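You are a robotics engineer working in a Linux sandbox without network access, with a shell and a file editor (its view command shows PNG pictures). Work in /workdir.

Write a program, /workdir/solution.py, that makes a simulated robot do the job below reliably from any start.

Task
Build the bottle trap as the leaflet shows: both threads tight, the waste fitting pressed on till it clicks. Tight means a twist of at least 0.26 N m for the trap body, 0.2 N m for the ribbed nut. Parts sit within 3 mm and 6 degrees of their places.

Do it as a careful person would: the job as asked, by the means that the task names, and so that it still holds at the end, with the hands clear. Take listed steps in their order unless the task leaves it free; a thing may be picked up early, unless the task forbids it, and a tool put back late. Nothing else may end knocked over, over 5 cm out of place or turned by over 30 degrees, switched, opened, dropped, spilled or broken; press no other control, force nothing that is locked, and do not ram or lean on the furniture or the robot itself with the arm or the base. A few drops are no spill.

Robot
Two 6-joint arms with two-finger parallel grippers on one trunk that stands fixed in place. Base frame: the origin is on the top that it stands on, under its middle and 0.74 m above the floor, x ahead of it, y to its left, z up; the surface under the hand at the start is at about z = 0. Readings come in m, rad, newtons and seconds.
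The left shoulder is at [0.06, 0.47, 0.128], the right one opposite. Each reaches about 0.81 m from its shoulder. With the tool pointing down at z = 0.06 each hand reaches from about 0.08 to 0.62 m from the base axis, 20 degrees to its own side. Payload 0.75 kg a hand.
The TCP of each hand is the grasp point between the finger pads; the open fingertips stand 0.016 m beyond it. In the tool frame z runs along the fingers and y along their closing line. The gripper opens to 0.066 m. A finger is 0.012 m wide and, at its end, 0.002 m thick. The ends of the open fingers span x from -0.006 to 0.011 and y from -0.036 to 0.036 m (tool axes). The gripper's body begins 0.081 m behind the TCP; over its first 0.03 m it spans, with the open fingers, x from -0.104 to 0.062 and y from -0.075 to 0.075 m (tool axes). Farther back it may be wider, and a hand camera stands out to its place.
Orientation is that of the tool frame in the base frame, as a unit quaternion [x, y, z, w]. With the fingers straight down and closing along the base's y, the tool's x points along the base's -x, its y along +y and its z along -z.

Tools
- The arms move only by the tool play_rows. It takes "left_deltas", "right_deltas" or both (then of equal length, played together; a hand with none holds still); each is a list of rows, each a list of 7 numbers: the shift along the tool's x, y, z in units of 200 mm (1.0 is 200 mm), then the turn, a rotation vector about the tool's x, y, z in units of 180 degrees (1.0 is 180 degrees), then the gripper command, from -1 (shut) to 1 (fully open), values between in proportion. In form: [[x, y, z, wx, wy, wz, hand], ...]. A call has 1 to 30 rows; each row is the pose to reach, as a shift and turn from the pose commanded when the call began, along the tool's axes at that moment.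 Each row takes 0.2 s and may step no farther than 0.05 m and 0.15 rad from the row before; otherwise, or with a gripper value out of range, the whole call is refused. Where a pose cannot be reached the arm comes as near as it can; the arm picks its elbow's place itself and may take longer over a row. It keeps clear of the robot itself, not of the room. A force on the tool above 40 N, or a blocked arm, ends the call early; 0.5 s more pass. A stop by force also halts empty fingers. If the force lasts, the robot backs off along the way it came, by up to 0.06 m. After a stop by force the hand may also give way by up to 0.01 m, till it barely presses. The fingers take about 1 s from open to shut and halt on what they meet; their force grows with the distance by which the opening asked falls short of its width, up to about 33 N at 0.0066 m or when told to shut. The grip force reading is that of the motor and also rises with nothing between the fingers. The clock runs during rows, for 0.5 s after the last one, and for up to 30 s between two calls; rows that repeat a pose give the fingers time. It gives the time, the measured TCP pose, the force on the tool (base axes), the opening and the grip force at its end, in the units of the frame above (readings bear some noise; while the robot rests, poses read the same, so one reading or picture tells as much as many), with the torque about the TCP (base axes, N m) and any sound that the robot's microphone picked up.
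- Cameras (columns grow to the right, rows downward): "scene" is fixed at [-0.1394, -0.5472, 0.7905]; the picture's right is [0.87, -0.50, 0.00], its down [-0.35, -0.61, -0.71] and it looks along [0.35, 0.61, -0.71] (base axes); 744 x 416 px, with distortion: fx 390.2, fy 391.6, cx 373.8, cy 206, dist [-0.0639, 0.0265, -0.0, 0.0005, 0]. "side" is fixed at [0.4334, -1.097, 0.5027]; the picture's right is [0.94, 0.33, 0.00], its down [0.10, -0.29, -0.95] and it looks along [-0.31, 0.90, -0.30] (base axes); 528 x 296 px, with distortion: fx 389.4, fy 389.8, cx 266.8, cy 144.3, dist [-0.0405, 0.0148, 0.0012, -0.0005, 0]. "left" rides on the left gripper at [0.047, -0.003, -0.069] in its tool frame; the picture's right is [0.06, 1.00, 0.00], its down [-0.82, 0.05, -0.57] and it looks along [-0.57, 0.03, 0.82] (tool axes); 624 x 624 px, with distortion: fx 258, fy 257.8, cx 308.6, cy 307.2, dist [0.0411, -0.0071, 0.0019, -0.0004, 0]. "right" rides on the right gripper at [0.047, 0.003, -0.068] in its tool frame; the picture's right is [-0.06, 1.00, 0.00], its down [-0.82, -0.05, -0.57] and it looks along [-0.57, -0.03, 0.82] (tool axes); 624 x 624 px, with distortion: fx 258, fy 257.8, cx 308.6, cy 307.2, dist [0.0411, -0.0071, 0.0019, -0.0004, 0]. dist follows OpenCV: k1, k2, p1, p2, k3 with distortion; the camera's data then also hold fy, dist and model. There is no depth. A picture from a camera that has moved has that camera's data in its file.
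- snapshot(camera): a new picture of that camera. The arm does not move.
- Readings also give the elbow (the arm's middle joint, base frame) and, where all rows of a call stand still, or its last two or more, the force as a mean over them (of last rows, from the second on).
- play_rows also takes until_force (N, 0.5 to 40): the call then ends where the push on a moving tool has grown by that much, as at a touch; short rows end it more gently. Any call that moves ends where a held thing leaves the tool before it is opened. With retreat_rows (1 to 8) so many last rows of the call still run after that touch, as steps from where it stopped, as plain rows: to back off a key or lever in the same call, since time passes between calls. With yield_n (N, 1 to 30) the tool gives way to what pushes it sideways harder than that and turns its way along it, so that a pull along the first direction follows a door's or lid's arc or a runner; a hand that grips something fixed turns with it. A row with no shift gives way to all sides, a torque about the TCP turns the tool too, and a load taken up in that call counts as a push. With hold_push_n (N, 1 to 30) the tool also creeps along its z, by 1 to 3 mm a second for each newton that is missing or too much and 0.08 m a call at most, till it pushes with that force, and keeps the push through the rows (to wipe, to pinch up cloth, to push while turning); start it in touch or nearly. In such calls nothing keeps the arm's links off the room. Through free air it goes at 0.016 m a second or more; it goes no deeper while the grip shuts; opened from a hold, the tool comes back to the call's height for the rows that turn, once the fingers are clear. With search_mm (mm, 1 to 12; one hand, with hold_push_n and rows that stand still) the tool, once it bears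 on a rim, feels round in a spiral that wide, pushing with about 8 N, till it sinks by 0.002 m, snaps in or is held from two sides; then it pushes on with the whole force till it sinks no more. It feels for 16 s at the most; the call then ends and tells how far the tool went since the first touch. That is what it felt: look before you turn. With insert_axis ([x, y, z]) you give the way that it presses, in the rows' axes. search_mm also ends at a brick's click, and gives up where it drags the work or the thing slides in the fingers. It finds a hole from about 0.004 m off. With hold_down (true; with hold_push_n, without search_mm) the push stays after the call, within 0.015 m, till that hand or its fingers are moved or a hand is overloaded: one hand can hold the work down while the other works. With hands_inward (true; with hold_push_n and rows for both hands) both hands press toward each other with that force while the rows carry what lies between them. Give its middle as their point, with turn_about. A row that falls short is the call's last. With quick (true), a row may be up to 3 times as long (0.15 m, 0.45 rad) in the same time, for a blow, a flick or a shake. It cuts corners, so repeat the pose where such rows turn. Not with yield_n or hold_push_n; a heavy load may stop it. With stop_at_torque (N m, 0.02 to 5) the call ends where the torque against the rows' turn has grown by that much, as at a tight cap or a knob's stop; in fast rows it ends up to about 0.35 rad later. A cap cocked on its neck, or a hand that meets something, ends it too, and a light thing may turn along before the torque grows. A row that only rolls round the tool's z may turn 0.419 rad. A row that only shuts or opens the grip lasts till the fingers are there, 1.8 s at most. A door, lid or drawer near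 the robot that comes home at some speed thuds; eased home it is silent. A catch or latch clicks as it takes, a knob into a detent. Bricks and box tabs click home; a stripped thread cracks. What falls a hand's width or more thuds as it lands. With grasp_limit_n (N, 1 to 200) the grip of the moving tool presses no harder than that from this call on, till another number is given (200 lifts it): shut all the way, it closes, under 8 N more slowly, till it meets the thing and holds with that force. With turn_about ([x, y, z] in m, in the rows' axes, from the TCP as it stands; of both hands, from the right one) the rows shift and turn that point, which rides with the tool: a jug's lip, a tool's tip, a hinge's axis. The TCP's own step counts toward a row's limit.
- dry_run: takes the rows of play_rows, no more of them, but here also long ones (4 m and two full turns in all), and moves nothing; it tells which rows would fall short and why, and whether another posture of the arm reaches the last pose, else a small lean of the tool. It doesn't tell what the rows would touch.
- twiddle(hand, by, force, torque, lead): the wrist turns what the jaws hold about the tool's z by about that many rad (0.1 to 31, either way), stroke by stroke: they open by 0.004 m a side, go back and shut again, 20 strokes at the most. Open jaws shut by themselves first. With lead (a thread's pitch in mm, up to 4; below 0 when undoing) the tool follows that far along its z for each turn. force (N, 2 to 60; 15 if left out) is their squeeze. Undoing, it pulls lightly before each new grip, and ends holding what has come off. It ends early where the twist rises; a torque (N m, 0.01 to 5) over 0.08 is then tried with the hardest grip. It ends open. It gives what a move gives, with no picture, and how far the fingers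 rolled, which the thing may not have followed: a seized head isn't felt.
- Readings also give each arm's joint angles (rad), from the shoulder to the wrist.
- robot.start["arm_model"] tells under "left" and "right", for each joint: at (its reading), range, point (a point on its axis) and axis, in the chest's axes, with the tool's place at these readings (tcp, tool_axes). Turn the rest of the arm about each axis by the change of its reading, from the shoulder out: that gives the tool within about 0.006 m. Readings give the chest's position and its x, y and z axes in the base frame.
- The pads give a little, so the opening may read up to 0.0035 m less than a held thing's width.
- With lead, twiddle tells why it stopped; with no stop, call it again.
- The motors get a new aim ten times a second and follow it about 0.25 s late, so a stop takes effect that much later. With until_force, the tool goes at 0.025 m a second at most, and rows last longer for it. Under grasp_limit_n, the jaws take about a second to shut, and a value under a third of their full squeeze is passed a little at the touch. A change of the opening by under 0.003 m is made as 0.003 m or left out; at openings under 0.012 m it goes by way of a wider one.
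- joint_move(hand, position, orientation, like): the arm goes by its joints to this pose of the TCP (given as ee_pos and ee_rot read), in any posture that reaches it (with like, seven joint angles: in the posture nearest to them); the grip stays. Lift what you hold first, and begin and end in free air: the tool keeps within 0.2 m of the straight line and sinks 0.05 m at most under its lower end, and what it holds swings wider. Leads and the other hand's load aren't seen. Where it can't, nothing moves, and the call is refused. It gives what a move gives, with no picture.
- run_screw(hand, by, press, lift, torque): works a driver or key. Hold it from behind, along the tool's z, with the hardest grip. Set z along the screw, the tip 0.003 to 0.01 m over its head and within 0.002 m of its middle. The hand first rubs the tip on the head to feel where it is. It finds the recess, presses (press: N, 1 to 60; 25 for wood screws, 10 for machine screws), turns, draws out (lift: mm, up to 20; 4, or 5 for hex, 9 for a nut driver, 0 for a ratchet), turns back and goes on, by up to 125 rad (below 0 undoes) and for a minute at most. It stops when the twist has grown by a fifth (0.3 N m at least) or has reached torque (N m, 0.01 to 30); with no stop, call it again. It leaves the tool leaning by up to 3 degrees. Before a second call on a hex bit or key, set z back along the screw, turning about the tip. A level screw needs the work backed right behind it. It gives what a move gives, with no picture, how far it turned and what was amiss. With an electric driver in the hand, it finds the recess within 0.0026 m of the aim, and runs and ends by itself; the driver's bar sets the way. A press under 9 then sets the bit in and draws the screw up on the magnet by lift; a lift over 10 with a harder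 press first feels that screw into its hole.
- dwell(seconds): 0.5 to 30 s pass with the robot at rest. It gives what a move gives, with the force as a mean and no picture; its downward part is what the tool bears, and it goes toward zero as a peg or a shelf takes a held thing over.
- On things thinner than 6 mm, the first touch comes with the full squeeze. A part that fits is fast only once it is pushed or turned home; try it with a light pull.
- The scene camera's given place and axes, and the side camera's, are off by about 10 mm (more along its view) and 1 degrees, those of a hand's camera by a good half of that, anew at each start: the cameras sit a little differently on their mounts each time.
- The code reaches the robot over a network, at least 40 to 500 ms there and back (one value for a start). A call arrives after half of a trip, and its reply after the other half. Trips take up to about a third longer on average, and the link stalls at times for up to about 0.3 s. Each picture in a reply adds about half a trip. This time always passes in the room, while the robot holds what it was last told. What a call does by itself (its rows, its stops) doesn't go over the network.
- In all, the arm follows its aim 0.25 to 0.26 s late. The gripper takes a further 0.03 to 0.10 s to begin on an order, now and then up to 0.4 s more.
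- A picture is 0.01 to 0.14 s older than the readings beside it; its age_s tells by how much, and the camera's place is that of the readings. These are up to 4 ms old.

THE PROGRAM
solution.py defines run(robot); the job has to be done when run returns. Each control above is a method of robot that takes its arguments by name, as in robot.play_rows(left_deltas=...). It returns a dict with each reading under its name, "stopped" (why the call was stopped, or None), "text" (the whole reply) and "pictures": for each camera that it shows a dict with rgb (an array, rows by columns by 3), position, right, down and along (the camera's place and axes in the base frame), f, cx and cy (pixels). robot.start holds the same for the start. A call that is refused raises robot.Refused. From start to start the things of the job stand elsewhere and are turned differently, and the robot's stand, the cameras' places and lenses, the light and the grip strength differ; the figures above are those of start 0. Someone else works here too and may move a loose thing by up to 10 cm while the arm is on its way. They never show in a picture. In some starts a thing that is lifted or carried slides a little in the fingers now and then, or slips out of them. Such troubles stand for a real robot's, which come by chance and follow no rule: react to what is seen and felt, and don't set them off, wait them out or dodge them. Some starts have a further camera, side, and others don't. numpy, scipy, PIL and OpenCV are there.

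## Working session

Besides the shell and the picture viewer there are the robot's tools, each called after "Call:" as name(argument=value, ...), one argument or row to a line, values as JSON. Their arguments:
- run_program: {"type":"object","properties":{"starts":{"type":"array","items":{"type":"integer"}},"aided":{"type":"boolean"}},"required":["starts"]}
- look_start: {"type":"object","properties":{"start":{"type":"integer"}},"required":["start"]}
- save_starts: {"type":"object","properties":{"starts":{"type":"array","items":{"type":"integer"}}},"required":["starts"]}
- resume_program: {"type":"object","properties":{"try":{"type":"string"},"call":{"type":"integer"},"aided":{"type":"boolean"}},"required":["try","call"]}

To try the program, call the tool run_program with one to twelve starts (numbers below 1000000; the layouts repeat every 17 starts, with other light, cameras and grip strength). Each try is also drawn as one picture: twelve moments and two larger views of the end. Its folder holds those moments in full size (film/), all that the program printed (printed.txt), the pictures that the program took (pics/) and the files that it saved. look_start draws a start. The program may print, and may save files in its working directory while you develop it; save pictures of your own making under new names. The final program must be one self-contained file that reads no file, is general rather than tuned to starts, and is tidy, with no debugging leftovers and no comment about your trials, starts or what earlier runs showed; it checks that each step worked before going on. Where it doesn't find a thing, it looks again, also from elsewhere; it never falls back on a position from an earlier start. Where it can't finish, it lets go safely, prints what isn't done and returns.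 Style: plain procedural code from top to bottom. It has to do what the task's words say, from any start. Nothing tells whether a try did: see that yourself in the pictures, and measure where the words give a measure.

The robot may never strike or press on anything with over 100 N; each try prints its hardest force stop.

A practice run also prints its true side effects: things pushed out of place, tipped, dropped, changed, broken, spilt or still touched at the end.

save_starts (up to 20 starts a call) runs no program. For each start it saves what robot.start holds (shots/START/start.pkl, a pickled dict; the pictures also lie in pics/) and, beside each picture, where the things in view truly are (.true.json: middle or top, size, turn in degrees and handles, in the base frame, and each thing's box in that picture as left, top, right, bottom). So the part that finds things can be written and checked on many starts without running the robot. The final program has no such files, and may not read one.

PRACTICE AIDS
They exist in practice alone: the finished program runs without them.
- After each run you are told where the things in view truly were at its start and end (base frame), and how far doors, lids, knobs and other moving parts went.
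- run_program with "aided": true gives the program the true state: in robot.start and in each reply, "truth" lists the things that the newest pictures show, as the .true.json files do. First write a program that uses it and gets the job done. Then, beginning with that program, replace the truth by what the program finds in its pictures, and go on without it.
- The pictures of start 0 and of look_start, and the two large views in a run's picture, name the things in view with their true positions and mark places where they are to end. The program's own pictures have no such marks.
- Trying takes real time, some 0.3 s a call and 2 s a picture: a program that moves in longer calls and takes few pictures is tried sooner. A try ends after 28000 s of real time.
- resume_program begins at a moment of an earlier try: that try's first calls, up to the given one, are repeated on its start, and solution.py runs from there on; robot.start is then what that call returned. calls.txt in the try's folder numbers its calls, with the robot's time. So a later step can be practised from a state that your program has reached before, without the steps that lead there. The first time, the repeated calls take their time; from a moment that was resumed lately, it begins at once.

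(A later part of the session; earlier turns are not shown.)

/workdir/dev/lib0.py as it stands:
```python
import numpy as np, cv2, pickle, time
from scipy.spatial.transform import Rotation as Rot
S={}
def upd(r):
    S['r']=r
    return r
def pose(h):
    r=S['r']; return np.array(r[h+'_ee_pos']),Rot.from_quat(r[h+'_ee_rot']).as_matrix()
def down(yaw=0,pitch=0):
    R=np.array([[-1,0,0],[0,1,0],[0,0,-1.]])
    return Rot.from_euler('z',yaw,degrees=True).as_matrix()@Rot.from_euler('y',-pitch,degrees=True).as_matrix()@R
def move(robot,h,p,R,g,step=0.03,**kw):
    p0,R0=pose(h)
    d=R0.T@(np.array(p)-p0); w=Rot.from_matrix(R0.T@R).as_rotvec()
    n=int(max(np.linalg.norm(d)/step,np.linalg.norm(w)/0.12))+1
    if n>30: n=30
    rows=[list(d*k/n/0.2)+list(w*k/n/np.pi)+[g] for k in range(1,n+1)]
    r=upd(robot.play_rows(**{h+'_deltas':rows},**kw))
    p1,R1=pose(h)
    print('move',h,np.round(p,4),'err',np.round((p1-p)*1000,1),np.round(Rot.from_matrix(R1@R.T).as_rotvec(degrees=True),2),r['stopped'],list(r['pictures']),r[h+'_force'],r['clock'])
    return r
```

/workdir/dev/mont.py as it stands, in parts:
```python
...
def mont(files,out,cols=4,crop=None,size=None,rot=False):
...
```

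```bash
cd /workdir; df -h . | tail -1; cat > dev/sfm.py <<'EOF'
import numpy as np, cv2, pickle, sys
from scipy.spatial.transform import Rotation as Rot
from scipy.optimize import least_squares
def KD(p): return np.array([[p['f'],0,p['cx']],[0,p['fy'],p['cy']],[0,0,1.]]),np.array(p['dist'],float)
def camR(p):
    R=np.array([p['right'],p['down'],p['along']]).T
    U,_,V=np.linalg.svd(R); return U@V
def proj(p,R,t,X):
    K,D=KD(p); Y=(X-t)@R
    z=np.maximum(Y[:,2],1e-3); x=Y[:,0]/z; y=Y[:,1]/z; r2=x*x+y*y; r2=np.minimum(r2,4)
    k=1+D[0]*r2+D[1]*r2*r2
    u=x*k+2*D[2]*x*y+D[3]*(r2+2*x*x); v=y*k+D[2]*(r2+2*y*y)+2*D[3]*x*y
    return np.c_[u*K[0,0]+K[0,2],v*K[1,1]+K[1,2]]
run=sys.argv[1]
D=pickle.load(open(run+'/log.pkl','rb')); L=D['log']
T={t['name']:t for t in D['start']['truth']}['trap leaflet']
yaw=np.radians(T['yaw']); c=np.array(T['centre'])
ex=np.array([np.cos(yaw),np.sin(yaw),0]); eb=np.array([-np.sin(yaw),np.cos(yaw),0])
a=np.arccos(0.265/0.297); ey=eb*np.sin(a)+np.array([0,0,np.cos(a)])
o=c-eb*0.193/2; o[2]=0
res=0.0006; W,H=800,600
uu,vv=np.meshgrid((np.arange(W)-W/2)*res,(H-np.arange(H)-50)*res)
P=o+uu.reshape(-1,1)*ex+vv.reshape(-1,1)*ey
def plane(uv): return o+((uv[:,0]-W/2)*res)[:,None]*ex+((H-uv[:,1]-50)*res)[:,None]*ey
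def rect(p,R,t):
    m=proj(p,R,t,P).astype(np.float32).reshape(H,W,2)
    g=cv2.cvtColor(p['rgb'],cv2.COLOR_RGB2GRAY)
    return cv2.remap(g,m[...,0],m[...,1],cv2.INTER_CUBIC)
sift=cv2.SIFT_create(contrastThreshold=0.02)
F=[]
for e in L:
    p=e['pic']; R=camR(p); t=np.array(p['position'])
    g=rect(p,R,t); ok=cv2.erode((cv2.blur(g,(5,5))>55).astype(np.uint8),np.ones((1,1)))
    big=cv2.morphologyEx((g<50).astype(np.uint8),cv2.MORPH_OPEN,np.ones((13,13)))
    ok=(cv2.dilate(big,np.ones((25,25)))==0).astype(np.uint8)
    k,d=sift.detectAndCompute(g,ok)
    uv=np.array([q.pt for q in k]).reshape(-1,2)
    F.append((uv,d,proj(p,R,t,plane(uv)) if len(uv) else uv))
n=len(L)
par={}
def find(a):
    while par.setdefault(a,a)!=a: a=par[a]
    return a
bf=cv2.BFMatcher()
for i in range(n):
    for j in range(i+1,n):
        if len(F[i][0])<20 or len(F[j][0])<20: continue
        m=[a for a,b in bf.knnMatch(F[i][1],F[j][1],k=2) if a.distance<0.7*b.distance]
        if len(m)<15: continue
        A=F[i][0][[q.queryIdx for q in m]]; B=F[j][0][[q.trainIdx for q in m]]
        Hh,inl=cv2.findHomography(A,B,cv2.RANSAC,1.5)
        if Hh is None or inl.sum()<15: continue
        for q,ok in zip(m,inl.ravel()):
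            if ok: par[find((i,q.queryIdx))]=find((j,q.trainIdx))
tr={}
for a in list(par): tr.setdefault(find(a),[]).append(a)
tr=[t for t in tr.values() if len(t)>=5 and len({a[0] for a in t})>=0.8*len(t)]
print(len(tr),sum(map(len,tr)))
ci=np.array([a[0] for t in tr for a in t]); pi=np.array([k for k,t in enumerate(tr) for a in t])
ob=np.array([F[a[0]][2][a[1]] for t in tr for a in t])
X=np.array([np.median([F[a[0]][0][a[1]] for a in t],0) for t in tr])
Rs=[camR(e['pic']) for e in L]; ts=[np.array(e['pic']['position']) for e in L]
from scipy.sparse import lil_matrix, coo_matrix, diags
from scipy.sparse.linalg import spsolve
for it in range(25):
    rows=[];cols=[];vals=[];rr=[];n0=0; errs=np.zeros(len(ob))
    for i in range(n):
        k=np.where(ci==i)[0]
        if not len(k): continue
        p=L[i]['pic']; Xi=X[pi[k]]
        f=lambda R,t,Xi: proj(p,R,t,plane(Xi))
        u=f(Rs[i],ts[i],Xi); r=u-ob[k]; e=np.linalg.norm(r,axis=1); errs[k]=e
        s=max(0.4,20*0.6**it)
        w=1/np.sqrt(1+(e/s)**2)**1
        if it>15: w*=e<1.5
        idx=n0+np.arange(2*len(k)); w2=np.repeat(w,2)
        for a in range(6):
            d=np.zeros(6); d[a]=1e-6
            J=(f(Rot.from_rotvec(d[:3]).as_matrix()@Rs[i],ts[i]+d[3:],Xi)-u).ravel()/1e-6
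            rows.append(idx); cols.append(np.full(len(idx),6*i+a)); vals.append(J*w2)
        for a in range(2):
            d=np.zeros(2); d[a]=1e-3
            J=(f(Rs[i],ts[i],Xi+d)-u).ravel()/1e-3
            rows.append(idx); cols.append(6*n+2*np.repeat(pi[k],2)+a); vals.append(J*w2)
        rr.append(r.ravel()*w2); n0+=len(idx)
    J=coo_matrix((np.concatenate(vals),(np.concatenate(rows),np.concatenate(cols))),shape=(n0,6*n+2*len(X))).tocsr()
    A=(J.T@J); lam=np.r_[np.full(6*n,1e-1),np.full(2*len(X),1e-4)]
    dx=-spsolve((A+diags(lam)).tocsc(),J.T@np.concatenate(rr))
    for i in range(n):
        Rs[i]=Rot.from_rotvec(dx[6*i:6*i+3]).as_matrix()@Rs[i]; ts[i]=ts[i]+dx[6*i+3:6*i+6]
    X+=dx[6*n:].reshape(-1,2)
print('median err',np.median(errs))
out=[]
for i,e in enumerate(L):
    k=(ci==i)&(errs<1.5)
    Ai=A[6*i:6*i+6,6*i:6*i+6].toarray()
    out.append(dict(h=e['h'],R=Rs[i],t=ts[i],n=k.sum(),info=Ai,r=e['r'],pic={a:b for a,b in e['pic'].items() if a!='rgb'}))
print([int(o['n']) for o in out])
pickle.dump(dict(out=out,start={k:v for k,v in D['start'].items() if k!='pictures'},o=o,ex=ex,ey=ey),open(run+'/sfm.pkl','wb'))
M=np.median([rect(e['pic'],Rs[i],ts[i]) for i,e in enumerate(L) if out[i]['n']>50],0)
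cv2.imwrite(run+'/leaf.png',M)
EOF
(time python3 dev/sfm.py runs/005_start1) 2>&1 & python3 dev/sfm.py runs/005_start12; wait
```

```text
/dev/vda        252G  1.8G   80G   3% /
2713 65111
median err 0.2346295488312332
[698, 597, 708, 662, 290, 476, 709, 767, 606, 720, 815, 676, 766, 409, 862, 746, 476, 415, 400, 806, 767, 837, 492, 667, 756, 823, 533, 927, 811, 511, 401, 577, 326, 639, 456, 798, 631, 598, 811, 796, 121, 484, 712, 630, 764, 527, 874, 665, 968, 644, 693, 912, 665, 890, 682, 891, 665, 612, 747, 810, 806, 821, 527, 865, 897, 789, 1081, 595, 877, 866, 637, 819, 541, 853, 830, 1032, 832, 682, 879, 649, 944, 950, 695, 675, 851, 1032, 692, 838, 532, 808]
[ WARN:0@446.418] global loadsave.cpp:1063 imwrite_ Unsupported depth image for selected encoder is fallbacked to CV_8U.
2742 70061
median err 0.2326389281487737
[732, 806, 864, 756, 466, 582, 836, 1048, 626, 897, 955, 877, 926, 370, 1003, 1031, 528, 812, 472, 1040, 1028, 1000, 724, 938, 823, 938, 888, 1120, 1040, 557, 560, 763, 661, 737, 726, 811, 950, 629, 871, 936, 156, 759, 737, 842, 835, 511, 928, 684, 895, 499, 590, 785, 573, 790, 635, 680, 601, 753, 773, 710, 745, 749, 429, 788, 741, 868, 942, 511, 805, 819, 612, 712, 857, 794, 745, 891, 737, 647, 918, 549, 879, 819, 636, 530, 867, 894, 708, 787, 586, 734]

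real	7m26.888s
user	7m21.011s
sys	0m6.281s[ WARN:0@438.747] global loadsave.cpp:1063 imwrite_ Unsupported depth image for selected encoder is fallbacked to CV_8U.
```

```bash
cd /workdir; cat > dev/kin0.py <<'EOF'
import numpy as np, pickle, sys
from scipy.spatial.transform import Rotation as Rot
from scipy.optimize import least_squares
np.set_printoptions(precision=3,suppress=True,linewidth=200)
def rv(w): return Rot.from_rotvec(w).as_matrix()
def camR(p):
    R=np.array([p['right'],p['down'],p['along']]).T
    U,_,V=np.linalg.svd(R); return U@V
AX=np.array([[0,0,1],[0,1,0],[0,1,0],[0,0,1],[0,1,0],[0,0,1.]])
LINK=np.array([[0,0,0],[0.05955,0,0.3],[0,0,0.3],[0,0,0],[0,0,0],[0,0,0.1998]])
def fk(h,q):
    p=np.array([0.06,0.47 if h=='left' else -0.47,0.128]); R=np.eye(3); P=[];A=[]
    for i in range(6):
        P.append(p); A.append(R@AX[i]); R=R@rv(AX[i]*q[i]); p=p+R@LINK[i]
    return p,R,np.array(P),np.array(A)
def getq(h,r):
    q=np.array(r[h+'_joint angles'])[[0,1,3,4,5,6]]
    if h=='left': q=q*[-1,1,1,-1,1,-1]
    return q
if __name__=='__main__':
  for run in sys.argv[1:]:
    D=pickle.load(open(run+'/sfm.pkl','rb'))
    for h in ('left','right'):
        O=[o for o in D['out'] if o['h']==h]
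        E=[];C=[]
        for o in O:
            p,R,_,_=fk(h,getq(h,o['r'])); Rr=Rot.from_quat(o['r'][h+'_ee_rot']).as_matrix(); pr=np.array(o['r'][h+'_ee_pos'])
            E.append(np.r_[R.T@(pr-p)*1000,Rot.from_matrix(R.T@Rr).as_rotvec(degrees=True)])
            C.append(np.r_[R.T@(o['pic']['position']-p)*1000,Rot.from_matrix(R.T@camR(o['pic'])).as_rotvec(degrees=True)])
        print(h,'fk vs read',np.mean(E,0),np.std(E,0)); print('  cam in tool',np.mean(C,0),np.std(C,0))
        E=np.array([np.r_[(o['t']-o['pic']['position'])*1000,Rot.from_matrix(o['R']@camR(o['pic']).T).as_rotvec(degrees=True)] for o in O])
        print('  sfm vs read',E.mean(0),E.std(0))
EOF
python3 dev/kin0.py runs/005_start1 runs/005_start12
```

```text
left fk vs read [-0.069  0.01  -0.051  0.004 -0.043 -0.062] [0.274 0.222 0.261 0.062 0.062 0.063]
  cam in tool [ 46.488  -2.607 -68.488 -28.036 -26.514  83.571] [0.261 0.298 0.243 0.05  0.052 0.05 ]
  sfm vs read [-15.917  -4.839 -26.609   1.038  -4.949   0.511] [2.485 0.972 4.207 0.612 0.407 0.383]
right fk vs read [-0.084  0.019 -0.117 -0.001 -0.047  0.035] [0.228 0.194 0.308 0.064 0.064 0.075]
  cam in tool [ 46.721   2.408 -68.562 -26.82  -28.549  90.275] [0.259 0.223 0.281 0.064 0.05  0.058]
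  sfm vs read [ -6.327   3.948 -23.184  -1.421  -4.953   0.23 ] [3.622 2.087 2.882 0.573 0.924 0.777]
left fk vs read [-0.027 -0.061 -0.019 -0.016 -0.044 -0.033] [0.194 0.197 0.208 0.061 0.06  0.055]
  cam in tool [ 46.992  -2.366 -68.608 -28.096 -26.514  83.554] [0.328 0.243 0.248 0.046 0.051 0.053]
  sfm vs read [-9.707 -4.717  3.838  1.862  0.092  0.783] [2.11  3.293 6.023 0.424 0.458 0.346]
right fk vs read [-0.129 -0.047 -0.129  0.003 -0.041  0.056] [0.267 0.247 0.23  0.071 0.072 0.061]
  cam in tool [ 46.462   2.763 -68.477 -26.84  -28.577  90.236] [0.236 0.327 0.272 0.063 0.045 0.048]
  sfm vs read [-11.15    8.841 -22.102   0.368  -5.482  -1.973] [3.712 3.726 4.045 0.64  1.232 0.806]
```

View /workdir/runs/005_start12/leaf.png

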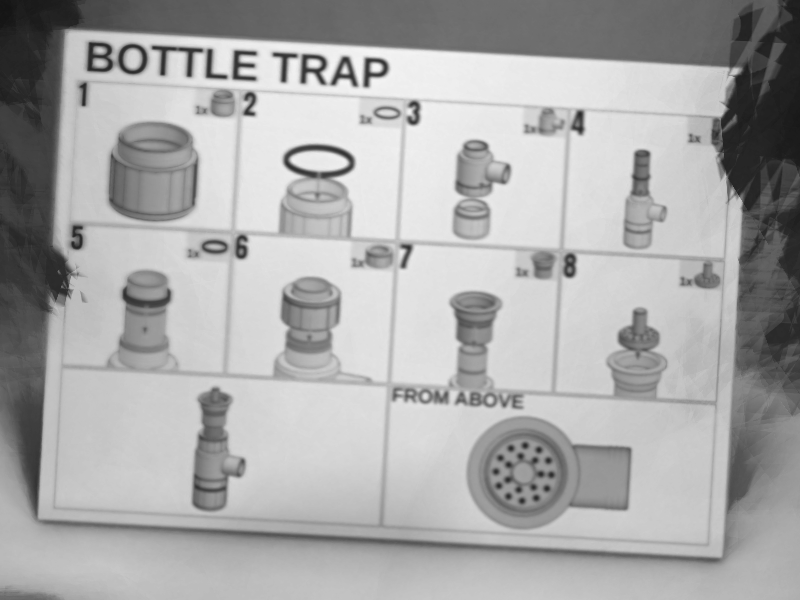

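```bash
cd /workdir; cat > dev/kin1.py <<'EOF'
from kin0 import *
import itertools
def grav(h,q):
    p,R,P,A=fk(h,q)
    m=[(0.8,(P[1]+P[2])/2,1),(0.7,(P[2]+P[4])/2,2),(0.8,P[4]+R@[-0.012,0,0.09],5)]
    t=np.zeros(6)
    for mm,c,j in m:
        for i in range(j+1): t[i]+=A[i]@np.cross(c-P[i],[0,0,-9.81*mm])
    return t
def jac(h,q):
    p,R,P,A=fk(h,q); return np.r_[np.cross(A,p-P).T,A.T]
for run in sys.argv[1:]:
    D=pickle.load(open(run+'/sfm.pkl','rb'))
    O=[o for o in D['out'] if o['n']>300]
    for o in O:
        h=o['h']; q=getq(h,o['r']); o['q']=q; o['g']=grav(h,q)
        o['tau']=jac(h,q).T@np.r_[o['r'][h+'_force'],o['r'][h+'_wrist_torque']]
    cam={}
    for h in ('left','right'):
        C=[]
        for o in O:
            if o['h']==h:
                p,R,_,_=fk(h,o['q']); C.append(np.r_[R.T@(o['pic']['position']-p),Rot.from_matrix(R.T@camR(o['pic'])).as_rotvec()])
        cam[h]=np.mean(C,0)
    for o in O:
        h=o['h']; q=o['q']
        for _ in range(3):
            p,R,P,A=fk(h,q); c=p+R@cam[h][:3]; Rc=R@rv(cam[h][3:])
            J=np.r_[np.cross(A,c-P).T,A.T]
            q=q+np.linalg.solve(J,np.r_[o['pic']['position']-c,Rot.from_matrix(camR(o['pic'])@Rc.T).as_rotvec()])
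        o['q']=q
    for useg,uset in ((0,0),(1,0),(1,1)):
        def res(x):
            out=[]
            for o in O:
                h=o['h']; y=x[7:31] if h=='left' else x[31:]
                q=o['q']+y[:6]+useg*y[12:18]*o['g']+uset*y[18:24]*o['tau']
                p,R,_,_=fk(h,q); c=p+R@(cam[h][:3]+y[6:9]); Rc=R@rv(y[9:12])@rv(cam[h][3:])
                t=rv(x[:3])@(o['t']-[0.45,0,0.13])*(1+x[6])+x[3:6]+[0.45,0,0.13]; Rt=rv(x[:3])@o['R']
                out.append(np.r_[(t-c)*1000,Rot.from_matrix(Rt@Rc.T).as_rotvec(degrees=True)*4])
            return np.r_[np.ravel(out),x[7:]*20,x[13:16]*100,x[37:40]*100]
        s=least_squares(res,np.zeros(55)); x=s.x; E=s.fun[:6*len(O)].reshape(-1,6)/[1,1,1,4,4,4]
        print(run,useg,uset,'rms',E.std(0),'sim',np.degrees(x[:3]),x[3:6]*1000,x[6])
        for h,y in (('L',x[7:31]),('R',x[31:])):
            print('  ',h,'off',np.degrees(y[:6]),'cam',y[6:9]*1000,np.degrees(y[9:12]),'g',np.degrees(y[12:18]),'tau',np.degrees(y[18:]))
    print(np.array([o['tau'] for o in O[:12]]))
    print('g mean',np.mean([o['g'] for o in O],0),np.std([o['g'] for o in O],0))
    pickle.dump((O,E),open(run+'/res.pkl','wb'))
EOF
cd dev; time python3 kin1.py ../runs/005_start1 ../runs/005_start12
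```

```text
../runs/005_start1 0 0 rms [0.316 0.291 0.494 0.049 0.06  0.054] sim [-1.107  3.309 -0.163] [  8.877 -10.875   7.878] 0.009728031299168173
   L off [-1.352  0.563 -0.311  1.873 -0.615 -1.202] cam [-1.709 -5.67   3.662] [-0.1   -0.204 -0.803] g [ 0.  0. -0.  0. -0. -0.] tau [ 0.  0.  0. -0. -0. -0.]
   R off [ 0.281 -0.008  0.214 -2.856  1.83  -0.014] cam [-3.673 -1.827 -5.896] [-0.201  0.311  0.1  ] g [0. 0. 0. 0. 0. 0.] tau [0. 0. 0. 0. 0. 0.]
../runs/005_start1 1 0 rms [0.311 0.285 0.428 0.051 0.061 0.049] sim [-1.139  3.323 -0.167] [  8.906 -11.232   7.756] 0.009296038062641846
   L off [-1.337  0.641 -1.521  1.828 -0.597 -1.196] cam [-1.819 -5.702  3.8  ] [-0.106 -0.215 -0.794] g [ 0.    -0.007  0.332 -0.067 -0.316 -1.234] tau [ 0. -0. -0. -0.  0.  0.]
   R off [ 0.256 -0.009 -0.191 -2.844  1.826 -0.025] cam [-3.574 -1.998 -6.071] [-0.19   0.394  0.102] g [-0.     0.002  0.124 -0.232 -0.392  0.306] tau [0. 0. 0. 0. 0. 0.]
../runs/005_start1 1 1 rms [0.298 0.283 0.419 0.053 0.061 0.047] sim [-1.135  3.31  -0.164] [  8.994 -11.201   7.77 ] 0.009453821994435476
   L off [-1.345  0.614 -1.597  1.841 -0.598 -1.201] cam [-1.797 -5.656  3.817] [-0.114 -0.21  -0.802] g [-0.     0.003  0.354 -0.075 -0.334 -1.193] tau [ 0.021 -0.028  0.     0.016 -0.004  0.027]
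   R off [ 0.261 -0.021 -0.209 -2.853  1.826 -0.026] cam [-3.561 -2.045 -6.015] [-0.189  0.388  0.104] g [-0.     0.007  0.129 -0.221 -0.409  0.273] tau [ 0.001 -0.007 -0.005 -0.017  0.003  0.211]
[[ 0.089 -1.893 -1.746 -0.293  0.017  0.078]
 [ 0.281  1.546 -0.288  0.123 -1.058  0.046]
 [-0.44   1.714  5.148  0.152  3.202  0.052]
 [ 0.543  0.276 -3.211 -0.345 -2.655 -0.042]
 [ 0.96   0.342  3.611 -0.341  1.823 -0.005]
 [-0.658 -1.696 -1.599 -0.14  -0.228  0.059]
 [-1.188 -0.011  3.405  0.617  1.971  0.061]
 [-0.79   2.181  4.981  0.169  3.896  0.082]
 [ 0.39  -0.127 -4.693  0.187 -2.767 -0.038]
 [-1.19   0.29   3.573  0.453  2.191  0.009]
 [-0.026  1.11   3.249  0.606  1.458  0.054]
 [ 0.233  0.21  -3.697 -0.562 -2.915 -0.035]]
g mean [ 0.     3.568  3.503  0.058  0.169 -0.003] [0.    1.597 0.179 0.244 0.135 0.013]
../runs/005_start12 0 0 rms [0.259 0.236 0.317 0.04  0.044 0.047] sim [-2.796  3.325  0.927] [ 3.875 -7.761 -3.607] 0.022434906491911592
   L off [ 0.505 -0.015 -0.204 -2.766  0.087 -0.754] cam [-0.751 -5.334 -9.184] [ 0.045  1.139 -0.378] g [-0. -0. -0.  0.  0.  0.] tau [ 0.  0. -0.  0.  0. -0.]
   R off [ 0.532  0.731 -0.335 -3.041  2.038  0.887] cam [ 4.843  3.914 -7.563] [ 0.203 -0.417  0.636] g [0. 0. 0. 0. 0. 0.] tau [0. 0. 0. 0. 0. 0.]
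../runs/005_start12 1 0 rms [0.262 0.23  0.283 0.038 0.043 0.04 ] sim [-2.782  3.332  0.926] [ 3.944 -7.883 -3.743] 0.022249151926069997
   L off [ 0.512  0.026 -0.959 -2.756  0.14  -0.753] cam [-0.811 -5.379 -9.217] [ 0.053  1.159 -0.373] g [ 0.     0.     0.207 -0.036 -0.369  1.243] tau [-0. -0. -0. -0. -0. -0.]
   R off [ 0.512  0.788 -0.321 -3.048  2.043  0.878] cam [ 4.854  3.841 -7.483] [ 0.182 -0.448  0.632] g [-0.    -0.012 -0.001  0.091 -0.051 -0.87 ] tau [0. 0. 0. 0. 0. 0.]
../runs/005_start12 1 1 rms [0.259 0.227 0.278 0.037 0.042 0.04 ] sim [-2.779  3.337  0.926] [ 4.017 -7.898 -3.845] 0.022420270228543725
   L off [ 0.516  0.028 -0.952 -2.756  0.144 -0.75 ] cam [-0.8   -5.35  -9.198] [ 0.056  1.161 -0.372] g [ 0.     0.001  0.204 -0.032 -0.377  1.278] tau [-0.006  0.011 -0.004 -0.008  0.001  0.074]
   R off [ 0.51   0.779 -0.34  -3.042  2.039  0.875] cam [ 4.879  3.775 -7.438] [ 0.18  -0.45   0.634] g [ 0.    -0.008  0.005  0.101 -0.046 -0.943] tau [ 0.004 -0.    -0.006 -0.011  0.005 -0.362]
[[-0.334 -2.34  -2.174 -0.433 -0.003  0.047]
 [ 0.597  2.018  1.199  0.36  -0.435  0.004]
 [-0.706  1.332  4.124 -0.127  2.524  0.003]
 [ 0.524 -0.157 -3.949 -0.468 -2.712 -0.002]
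 [-0.505 -1.453 -1.531 -0.003 -0.196  0.034]
 [-1.154  0.618  3.436  0.391  1.601 -0.001]
 [-0.264  1.184  3.293  0.205  2.678  0.009]
 [-0.233  0.31  -3.32   0.016 -2.052  0.025]
 [-0.979  0.511  3.091  0.294  1.728  0.002]
 [ 0.414  1.461  0.645  0.243 -0.499 -0.04 ]
 [ 0.07   1.992  0.858  0.078 -0.718 -0.03 ]
 [ 0.666  0.475 -2.052 -0.139 -1.339  0.052]]
g mean [ 0.     3.533  3.522  0.039  0.187 -0.003] [0.    1.589 0.171 0.234 0.132 0.012]
real	0m36.767s
user	0m38.947s
sys	0m0.072s
```

```bash
cd /workdir/dev; cat > t1.py <<'EOF'
from kin0 import *
for s in range(0,17,2):
    r=pickle.load(open(f'../shots/{s}/start.pkl','rb'))
    out=[]
    for h in ('left','right'):
        p=r['pictures'][h]; R=Rot.from_quat(r[h+'_ee_rot']).as_matrix()
        out+=[R.T@(p['position']-r[h+'_ee_pos'])*1000,Rot.from_matrix(R.T@camR(p)).as_rotvec(degrees=True)]
    print(s,*out,p['f'],p['fy'],p['cx'],p['cy'],p['dist'], r['pictures']['left']['cx'])
EOF
python3 t1.py
cat > cal1.py <<'EOF'
from kin0 import *
import cv2, json
from PIL import Image
CAM={'left':np.r_[0.0467,-0.00255,-0.06855,np.radians([-28.06,-26.514,83.56])],'right':np.r_[0.0467,0.00255,-0.06855,np.radians([-26.83,-28.56,90.25])]}
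X1={'left':np.r_[np.radians([-1.352,0.563,-0.311,1.873,-0.615,-1.202]),np.array([-1.709-0.2,-5.67,3.662])/1000,np.radians([-0.1,-0.204,-0.803])],
    'right':np.r_[np.radians([0.281,-0.008,0.214,-2.856,1.83,-0.014]),np.array([-3.673,-1.827-0.14,-5.896])/1000,np.radians([-0.201,0.311,0.1])]}
def ik(h,p,R,q):
    q=np.array(q,float)
    for _ in range(30):
        c,Rc,P,A=fk(h,q); J=np.r_[np.cross(A,c-P).T,A.T]
        d=np.linalg.solve(J,np.r_[p-c,Rot.from_matrix(R@Rc.T).as_rotvec()]); q+=d/max(1,np.abs(d).max()/0.4)
    return q
def loadpic(f):
    p=json.load(open(f[:-4]+'.json')); p['rgb']=np.array(Image.open(f).convert('RGB')); p['h']=f[:-4].split('_')[-1]; return p
def truecam(p,X=X1):
    h=p['h']; R=camR(p)@rv(CAM[h][3:]).T; t=np.array(p['position'])-R@CAM[h][:3]
    w=t-R[:,2]*0.2; a=np.arctan2(w[1]-(0.47 if h=='left' else -0.47),w[0]-0.06)
    q=ik(h,t,R,[a,0.3,1.5,0,1.2,a-np.arctan2(-R[1,0],-R[0,0])])
    y=X[h]; t,R,_,_=fk(h,q+y[:6])
    return R@rv(y[9:12])@rv(CAM[h][3:]),t+R@(CAM[h][:3]+y[6:9]),R,t
def proj(p,R,t,X):
    D=p['dist']; Y=(X-t)@R
    z=np.maximum(Y[:,2],1e-3); x=Y[:,0]/z; y=Y[:,1]/z; r2=x*x+y*y; r2=np.minimum(r2,4)
    k=1+D[0]*r2+D[1]*r2*r2
    u=x*k+2*D[2]*x*y+D[3]*(r2+2*x*x); v=y*k+D[2]*(r2+2*y*y)+2*D[3]*x*y
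    return np.c_[u*p['f']+p['cx'],v*p['fy']+p['cy']]
def sideview(p,c,zmax,res=0.1,half=40):
    R,t,_,_=truecam(p); d=np.r_[c[:2]-t[:2],0]; d/=np.linalg.norm(d); ex=np.array([d[1],-d[0],0])
    u,v=np.meshgrid(np.arange(-half,half,res),np.arange(zmax,-10,-res))
    P=np.r_[c[:2],0]+u.reshape(-1,1)*ex/1000+v.reshape(-1,1)*[0,0,0.001]
    m=proj(p,R,t,P).astype(np.float32).reshape(*u.shape,2)
    im=cv2.remap(p['rgb'],m[...,0],m[...,1],cv2.INTER_CUBIC)
    im=np.clip(im*1.3,0,255).astype(np.uint8)
    for z in range(0,int(zmax),10):
        y=int((zmax-z)/res); 
        for x in range(-half,half,5): cv2.circle(im,(int((x+half)/res),y),1,(255,0,255),-1)
        cv2.putText(im,str(z),(2,y),0,0.5,(255,255,0))
    print('cam dist',np.linalg.norm(c[:2]-t[:2]),'z',t[2])
    return im
if __name__=='__main__':
    import glob
    from mont import mont
    f=sorted(glob.glob('../runs/004_start1/pics/*.png'))[4:]
    ims=[sideview(loadpic(f[0]),np.array([0.13,0.022]),60),sideview(loadpic(f[3]),np.array([0.199,-0.183]),60),sideview(loadpic(f[1]),np.array([0.173,0.246]),95),sideview(loadpic(f[2]),np.array([0.266,0.191]),140,0.14)]
    mont(ims,'../pics/a.png',2)
EOF
python3 cal1.py
```

```text
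0 [ 47.788  -2.862 -68.531] [-28.101 -26.395  83.606] [ 47.651   3.087 -68.641] [-27.013 -28.504  90.194] 258.0 257.8 308.6 307.2 [ 0.041 -0.007  0.002 -0.     0.   ] 308.6
2 [ 47.732  -2.948 -68.426] [-28.038 -26.4    83.56 ] [ 47.712   3.363 -68.522] [-26.853 -28.609  90.156] 258.0 257.8 308.6 307.2 [ 0.041 -0.007  0.002 -0.     0.   ] 308.6
4 [ 47.808  -2.568 -68.85 ] [-28.116 -26.348  83.608] [ 47.168   3.382 -68.633] [-26.857 -28.448  90.312] 258.0 257.8 308.6 307.2 [ 0.041 -0.007  0.002 -0.     0.   ] 308.6
6 [ 46.909  -2.056 -68.724] [-28.109 -26.308  83.602] [ 46.576   3.185 -68.638] [-26.894 -28.306  90.212] 258.0 257.8 308.6 307.2 [ 0.041 -0.007  0.002 -0.     0.   ] 308.6
8 [ 47.382  -3.556 -68.637] [-28.027 -26.512  83.611] [ 47.592   2.068 -68.532] [-26.88  -28.635  90.243] 258.0 257.8 308.6 307.2 [ 0.041 -0.007  0.002 -0.     0.   ] 308.6
10 [ 46.439  -2.239 -68.835] [-28.008 -26.395  83.517] [ 46.406   2.98  -68.642] [-26.931 -28.578  90.22 ] 258.0 257.8 308.6 307.2 [ 0.041 -0.007  0.002 -0.     0.   ] 308.6
12 [ 46.746  -2.531 -68.623] [-27.995 -26.397  83.617] [ 46.643   2.856 -68.435] [-26.881 -28.629  90.171] 258.0 257.8 308.6 307.2 [ 0.041 -0.007  0.002 -0.     0.   ] 308.6
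14 [ 46.15   -2.8   -68.587] [-28.028 -26.451  83.661] [ 46.641   2.51  -68.739] [-26.774 -28.555  90.327] 258.0 257.8 308.6 307.2 [ 0.041 -0.007  0.002 -0.     0.   ] 308.6
16 [ 46.368  -3.467 -68.761] [-28.037 -26.436  83.77 ] [ 46.648   2.193 -68.829] [-26.835 -28.516  90.377] 258.0 257.8 308.6 307.2 [ 0.041 -0.007  0.002 -0.     0.   ] 308.6
cam dist 0.15805991324601085 z 0.08517716862698843
cam dist 0.1466838930652174 z 0.03689726095726323
cam dist 0.2023887517908315 z 0.06509954216604287
cam dist 0.1542222693152597 z 0.07315117300642802
```

View /workdir/pics/a.png

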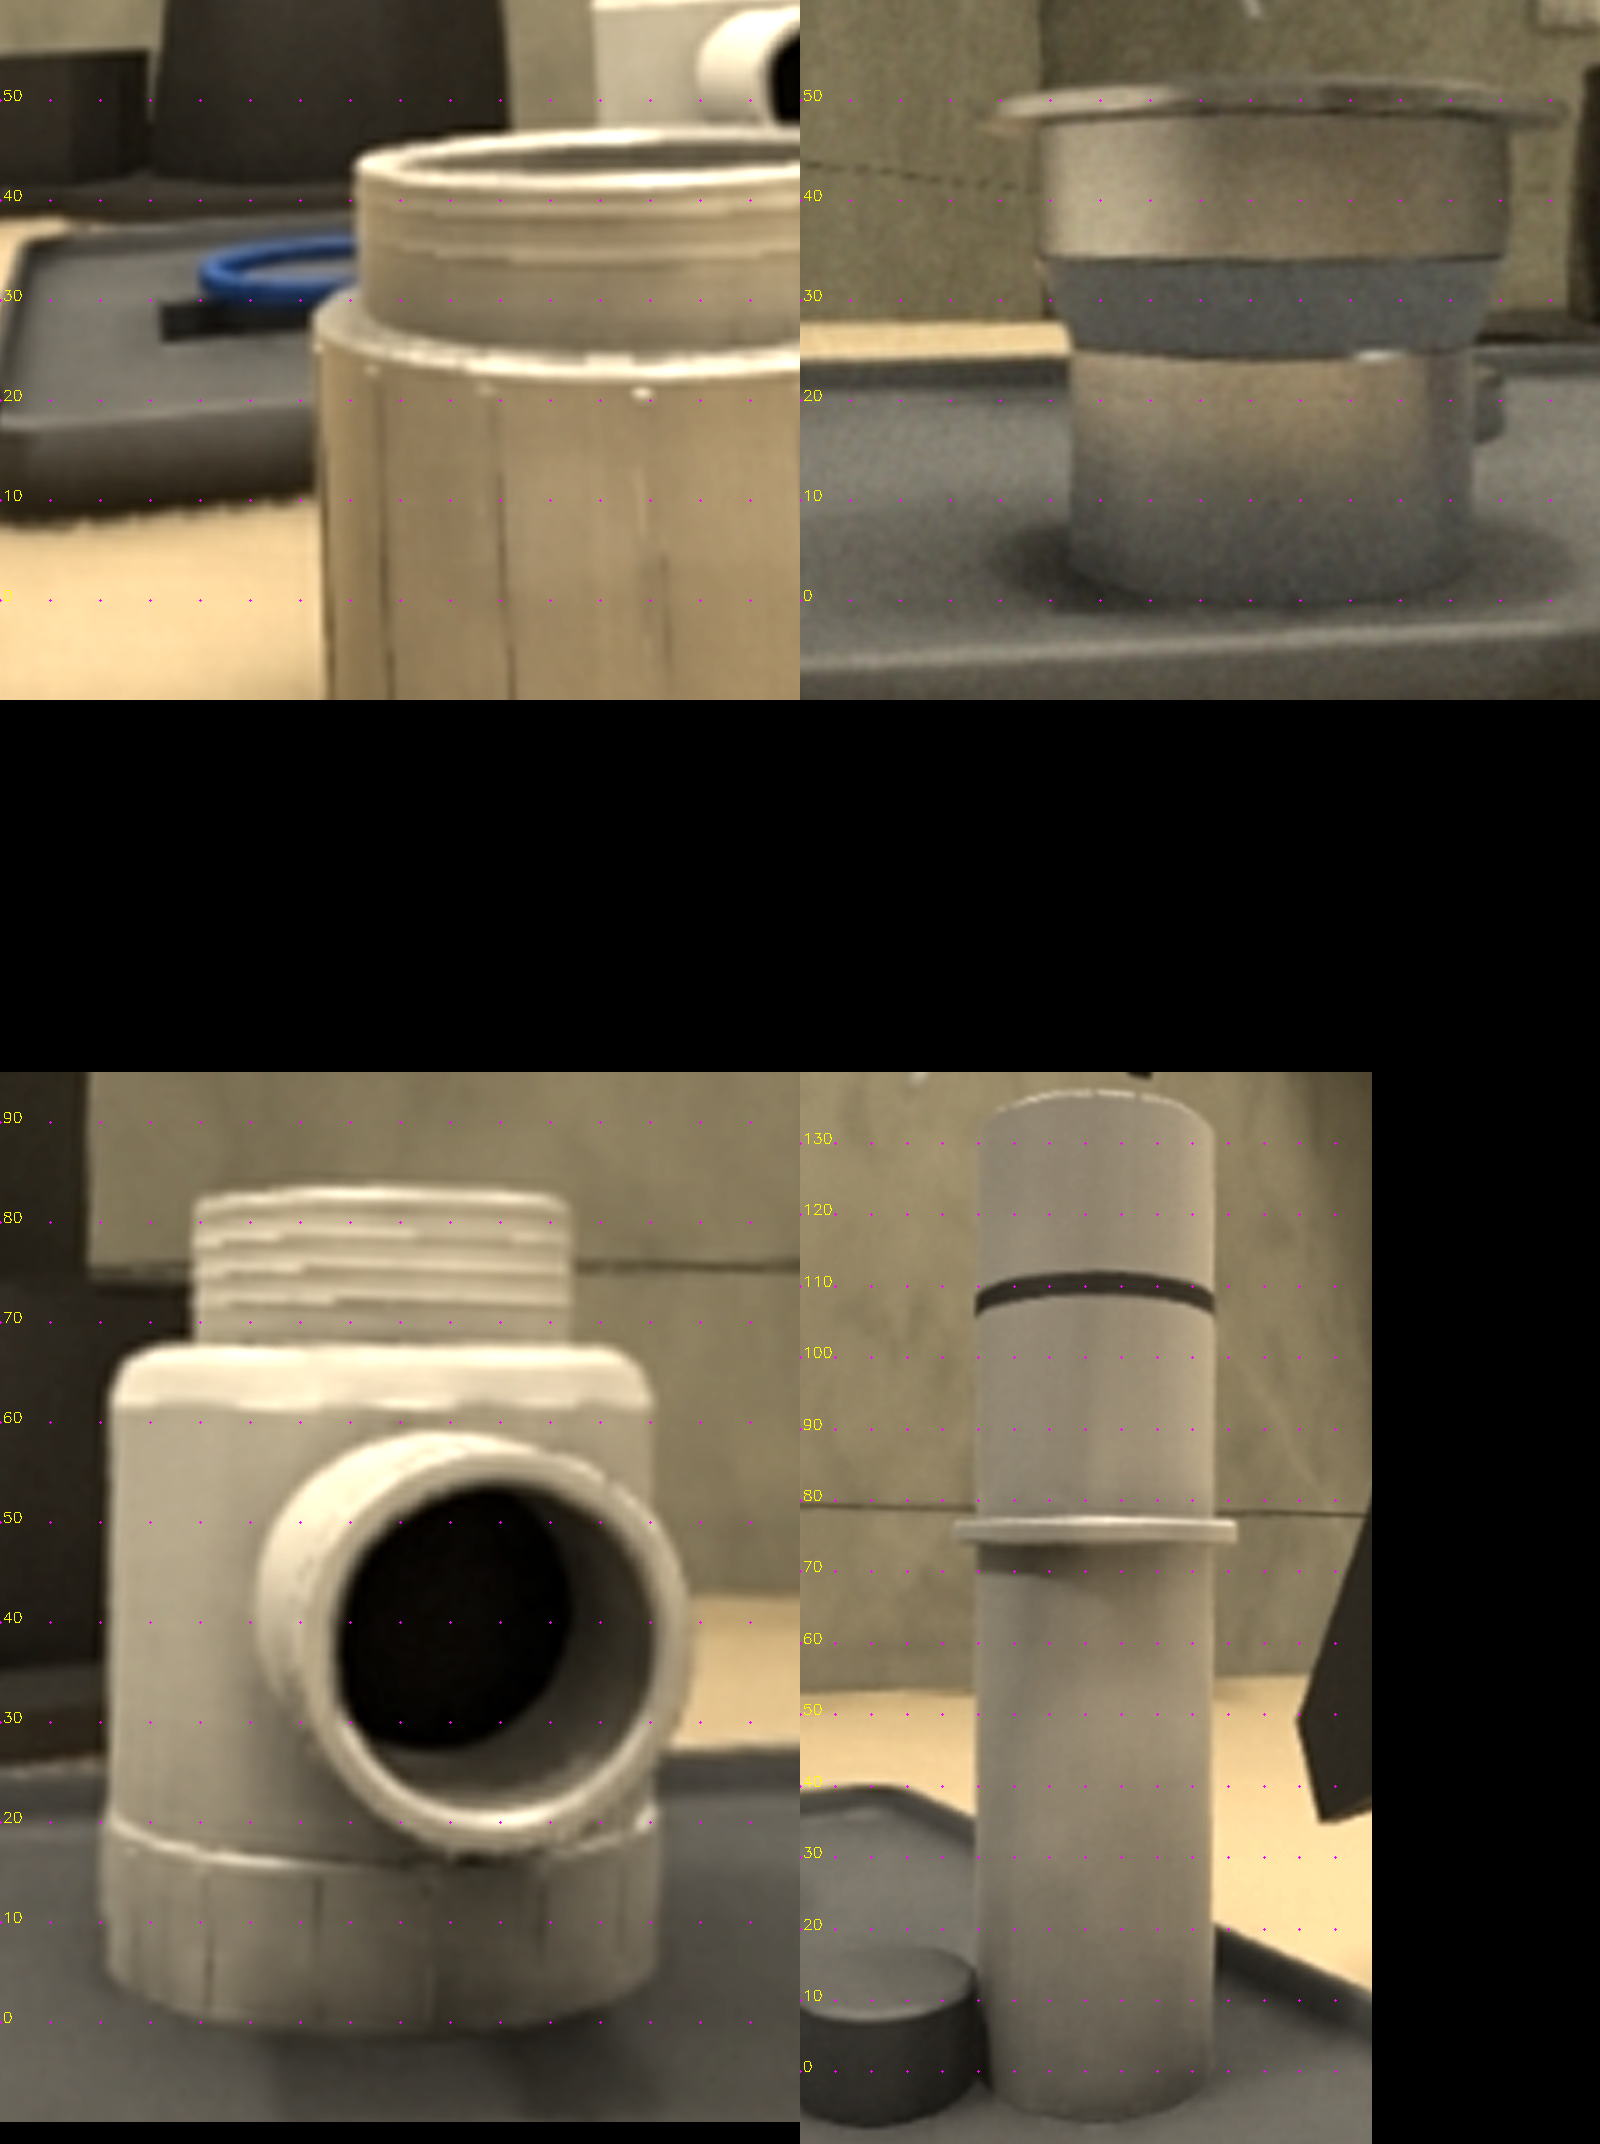

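```bash
cd /workdir; cat dev/lib0.py > solution.py; cat >> solution.py <<'EOF'
def run(robot):
    upd(robot.start)
    rng=np.random.default_rng(1)
    LOG=[]
    for h,sg in (('right',-1),('left',1)):
        p0=np.array([0.14,0.0,0.19]); R0=down(-80*sg,0)
        move(robot,h,[0.2,0.2*sg,0.24],down(-60*sg,0),1)
        r=upd(robot.joint_move(hand=h,position=list(p0),orientation=list(Rot.from_matrix(R0).as_quat())))
        print(r['text'])
        cp,cR=p0.copy(),R0.copy()
        LOG.append((h,cp,cR,{k:v for k,v in r.items() if k!='pictures'},'jm'))
        for k in range(110):
            s=[0.001,0.002,0.004,0.008,0.02][rng.integers(5)]
            if k%5==4: tp,tR=cp,cR
            else:
                tp=cp+rng.normal(0,s,3)-0.3*(cp-p0)*(s>0.003); tp=p0+np.clip(tp-p0,-0.04,0.04)
                tR=Rot.from_rotvec(rng.normal(0,s*2.5,3)-0.5*Rot.from_matrix(cR@R0.T).as_rotvec()*(s>0.003)).as_matrix()@cR
            d=cR.T@(tp-cp); w=Rot.from_matrix(cR.T@tR).as_rotvec(); n=3
            rows=[list(d*k/n/0.2)+list(w*k/n/np.pi)+[1] for k in range(1,n+1)]
            r=upd(robot.play_rows(**{h+'_deltas':rows})); cp,cR=tp,tR
            LOG.append((h,cp,cR,{k:v for k,v in r.items() if k!='pictures'},'mv'))
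        move(robot,h,[0.25,0.35*sg,0.28],down(0,0),1)
    pickle.dump(LOG,open('log.pkl','wb'))
EOF
```

```text
(no output)
```

Call:
run_program(
  starts=[1,12],
  aided=false,
)

```text
start 1: the program ran to its end; ended at 328 s after 226 calls; force stops 0; side effects: none; picture: runs/006_start1/film.png
truly, at the start (base frame, m): sediment cup middle [0.13, 0.022, 0.024], turned -118.0 degrees; sealing ring middle [0.088, 0.196, 0.014], turned -75.0 degrees; dip tube middle [0.266, 0.191, 0.067], turned 166.0 degrees; rubber washer middle [0.072, -0.211, 0.015], turned -75.0 degrees; waste strainer middle [0.185, -0.273, 0.021], turned -108.0 degrees; trap body middle [0.173, 0.246, 0.043], turned -75.0 degrees; ribbed nut middle [0.103, -0.291, 0.017], turned -75.0 degrees; waste fitting middle [0.199, -0.183, 0.027], turned -75.0 degrees; waste parts tray middle [0.151, -0.237, 0.007], turned -75.0 degrees; trap leaflet middle [0.481, -0.027, 0.133], turned -92.0 degrees
truly, at the end (base frame, m): sediment cup middle [0.13, 0.022, 0.024], turned -118.0 degrees; sealing ring middle [0.088, 0.196, 0.014], turned -75.0 degrees; dip tube middle [0.266, 0.191, 0.067], turned 166.0 degrees; rubber washer middle [0.072, -0.211, 0.015], turned -75.0 degrees; waste strainer middle [0.185, -0.273, 0.021], turned -108.0 degrees; trap body middle [0.173, 0.246, 0.043], turned -75.0 degrees; ribbed nut middle [0.103, -0.291, 0.017], turned -75.0 degrees; waste fitting middle [0.199, -0.183, 0.027], turned -75.0 degrees; trap parts tray middle [0.156, 0.213, 0.009], turned -75.0 degrees; waste parts tray middle [0.151, -0.237, 0.007], turned -75.0 degrees; trap leaflet middle [0.481, -0.027, 0.133], turned -92.0 degrees
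move right [ 0.2  -0.2   0.24] err [ 0.6 -2.   5.7] [ 0.64 -0.42 -0.67] None [] [1.0, 0.0, 7.7] 2.5
clock: 4.2
left_ee_pos: [0.397, 0.4699, 0.2981]
left_ee_rot: [-0.001, 1.0, 0.001, -0.004]
left_force: [2.2, 0.1, 1.9]
left_wrist_torque: [0.01, 0.12, -0.01]
left_grip_width: 0.0659
left_gripper_force: 0.1
left_joint angles: [0.002, -0.044, 0.0, 1.388, -0.002, 1.806, 0.002]
left_elbow: [0.1069, 0.4698, 0.43]
right_ee_pos: [0.1415, -0.0032, 0.1841]
right_ee_rot: [-0.639, 0.769, -0.005, -0.007]
right_force: [-2.8, -20.8, -7.7]
right_wrist_torque: [0.09, -0.06, -0.03]
right_grip_width: 0.0659
right_gripper_force: 0.0
right_joint angles: [1.398, 0.422, 0.0, 1.126, 0.002, 1.611, 0.009]
right_elbow: [0.0911, -0.2949, 0.3771]
chest position: [-0.0002, 0.0, 0.1281]
chest axes: [[1.0, 0.0, 0.0], [0.0, 1.0, 0.0], [0.0, 0.0, 1.0]]
move right [ 0.25 -0.35  0.28] err [ 1.9 -4.  -0.3] [1.83 0.46 0.23] None [] [7.6, 6.5, 2.2] 163.5
move left [0.2  0.2  0.24] err [-2.5  2.5 -1.8] [ 0.91 -0.26  0.25] None [] [-3.9, 9.3, -5.1] 166.8
clock: 168.5
left_ee_pos: [0.1416, 0.0024, 0.1842]
left_ee_rot: [0.641, 0.768, 0.006, -0.004]
left_force: [-2.7, 20.6, -6.9]
left_wrist_torque: [-0.33, -0.17, 0.03]
left_grip_width: 0.0659
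left_gripper_force: 0.1
left_joint angles: [1.4, 0.424, 0.0, 1.124, -0.003, 1.609, 0.007]
left_elbow: [0.0898, 0.2949, 0.3769]
right_ee_pos: [0.2517, -0.3549, 0.2799]
right_ee_rot: [0.001, 1.0, 0.017, -0.005]
right_force: [5.4, 3.7, 0.8]
right_wrist_torque: [0.06, -0.3, -0.03]
right_grip_width: 0.0659
right_gripper_force: 0.1
right_joint angles: [0.508, -0.436, 0.0, 1.824, 0.037, 1.747, 0.515]
right_elbow: [-0.004, -0.5061, 0.425]
chest position: [-0.0002, 0.0, 0.1281]
chest axes: [[1.0, 0.0, 0.0], [0.0, 1.0, 0.0], [0.0, 0.0, 1.0]]
move left [0.25 0.35 0.28] err [ 0.7  3.2 -2. ] [-1.95  0.57 -0.23] None [] [5.5, -5.2, 0.0] 327.8

start 12: the program ran to its end; ended at 349 s after 226 calls; force stops 0; side effects: none; picture: runs/006_start12/film.png
truly, at the start (base frame, m): sediment cup middle [0.13, 0.019, 0.024], turned -114.0 degrees; sealing ring middle [0.093, 0.255, 0.014], turned -84.0 degrees; dip tube middle [0.175, 0.189, 0.067], turned -5.0 degrees; rubber washer middle [0.035, -0.174, 0.015], turned -97.0 degrees; waste strainer middle [0.156, -0.267, 0.021], turned 39.0 degrees; trap body middle [0.175, 0.336, 0.031], turned 114.0 degrees; ribbed nut middle [0.035, -0.26, 0.017], turned -97.0 degrees; waste fitting middle [0.119, -0.158, 0.027], turned 124.0 degrees; waste parts tray middle [0.099, -0.227, 0.007], turned -97.0 degrees; trap parts tray middle [0.163, 0.262, 0.009], turned -84.0 degrees; trap leaflet middle [0.449, 0.012, 0.133], turned -89.0 degrees
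truly, at the end (base frame, m): sediment cup middle [0.13, 0.019, 0.024], turned -114.0 degrees; sealing ring middle [0.093, 0.255, 0.014], turned -84.0 degrees; dip tube middle [0.175, 0.189, 0.067], turned -5.0 degrees; rubber washer middle [0.035, -0.174, 0.015], turned -97.0 degrees; waste strainer middle [0.156, -0.267, 0.021], turned 39.0 degrees; trap body middle [0.175, 0.336, 0.031], turned 114.0 degrees; ribbed nut middle [0.035, -0.26, 0.017], turned -97.0 degrees; waste fitting middle [0.119, -0.158, 0.027], turned 124.0 degrees; trap parts tray middle [0.163, 0.262, 0.009], turned -84.0 degrees; waste parts tray middle [0.099, -0.227, 0.007], turned -97.0 degrees; trap leaflet middle [0.449, 0.012, 0.133], turned -89.0 degrees
move right [ 0.2  -0.2   0.24] err [ 0.1 -2.9 -0.5] [-0.4  -0.23 -0.67] None [] [-3.9, -7.5, -4.4] 2.6
clock: 4.4
left_ee_pos: [0.3969, 0.4703, 0.283]
left_ee_rot: [0.001, 1.0, -0.002, -0.004]
left_force: [2.4, -0.5, 2.9]
left_wrist_torque: [0.12, 0.27, 0.02]
left_grip_width: 0.066
left_gripper_force: 0.1
left_joint angles: [-0.003, -0.054, 0.0, 1.452, 0.003, 1.754, -0.003]
left_elbow: [0.1031, 0.4701, 0.4309]
right_ee_pos: [0.1414, -0.0026, 0.1835]
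right_ee_rot: [-0.64, 0.768, -0.005, -0.006]
right_force: [-3.9, -18.7, -6.6]
right_wrist_torque: [0.35, -0.13, -0.03]
right_grip_width: 0.066
right_gripper_force: 0.0
right_joint angles: [1.398, 0.424, 0.0, 1.126, 0.002, 1.609, 0.009]
right_elbow: [0.091, -0.2949, 0.377]
chest position: [0.0001, -0.0, 0.1281]
chest axes: [[1.0, 0.0, 0.0], [0.0, 1.0, 0.0], [0.0, 0.0, 1.0]]
move right [ 0.25 -0.35  0.28] err [ 1.9 -3.1  2.4] [1.83 0.11 0.34] None [] [5.8, 4.5, 2.2] 174.1
move left [0.2  0.2  0.24] err [-1.   3.4 -1.2] [ 1.11 -0.37  0.1 ] None [] [-5.4, 12.7, -8.1] 177.6
clock: 179.3
left_ee_pos: [0.141, 0.0042, 0.1838]
left_ee_rot: [0.639, 0.769, 0.007, -0.007]
left_force: [-4.0, 21.7, -7.1]
left_wrist_torque: [0.25, 0.05, 0.05]
left_grip_width: 0.066
left_gripper_force: 0.1
left_joint angles: [1.4, 0.421, 0.0, 1.131, -0.002, 1.609, 0.012]
left_elbow: [0.0901, 0.296, 0.378]
right_ee_pos: [0.2518, -0.3548, 0.2823]
right_ee_rot: [-0.002, 1.0, 0.016, -0.001]
right_force: [4.4, 4.1, 0.8]
right_wrist_torque: [0.09, -0.25, -0.06]
right_grip_width: 0.066
right_gripper_force: 0.1
right_joint angles: [0.515, -0.438, 0.0, 1.817, 0.03, 1.751, 0.517]
right_elbow: [-0.0042, -0.506, 0.425]
chest position: [0.0001, -0.0, 0.1281]
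chest axes: [[1.0, 0.0, 0.0], [0.0, 1.0, 0.0], [0.0, 0.0, 1.0]]
move left [0.25 0.35 0.28] err [ 1.7  2.6 -1.1] [-1.83  0.57 -0.34] None [] [5.1, -3.7, -3.1] 348.4
```

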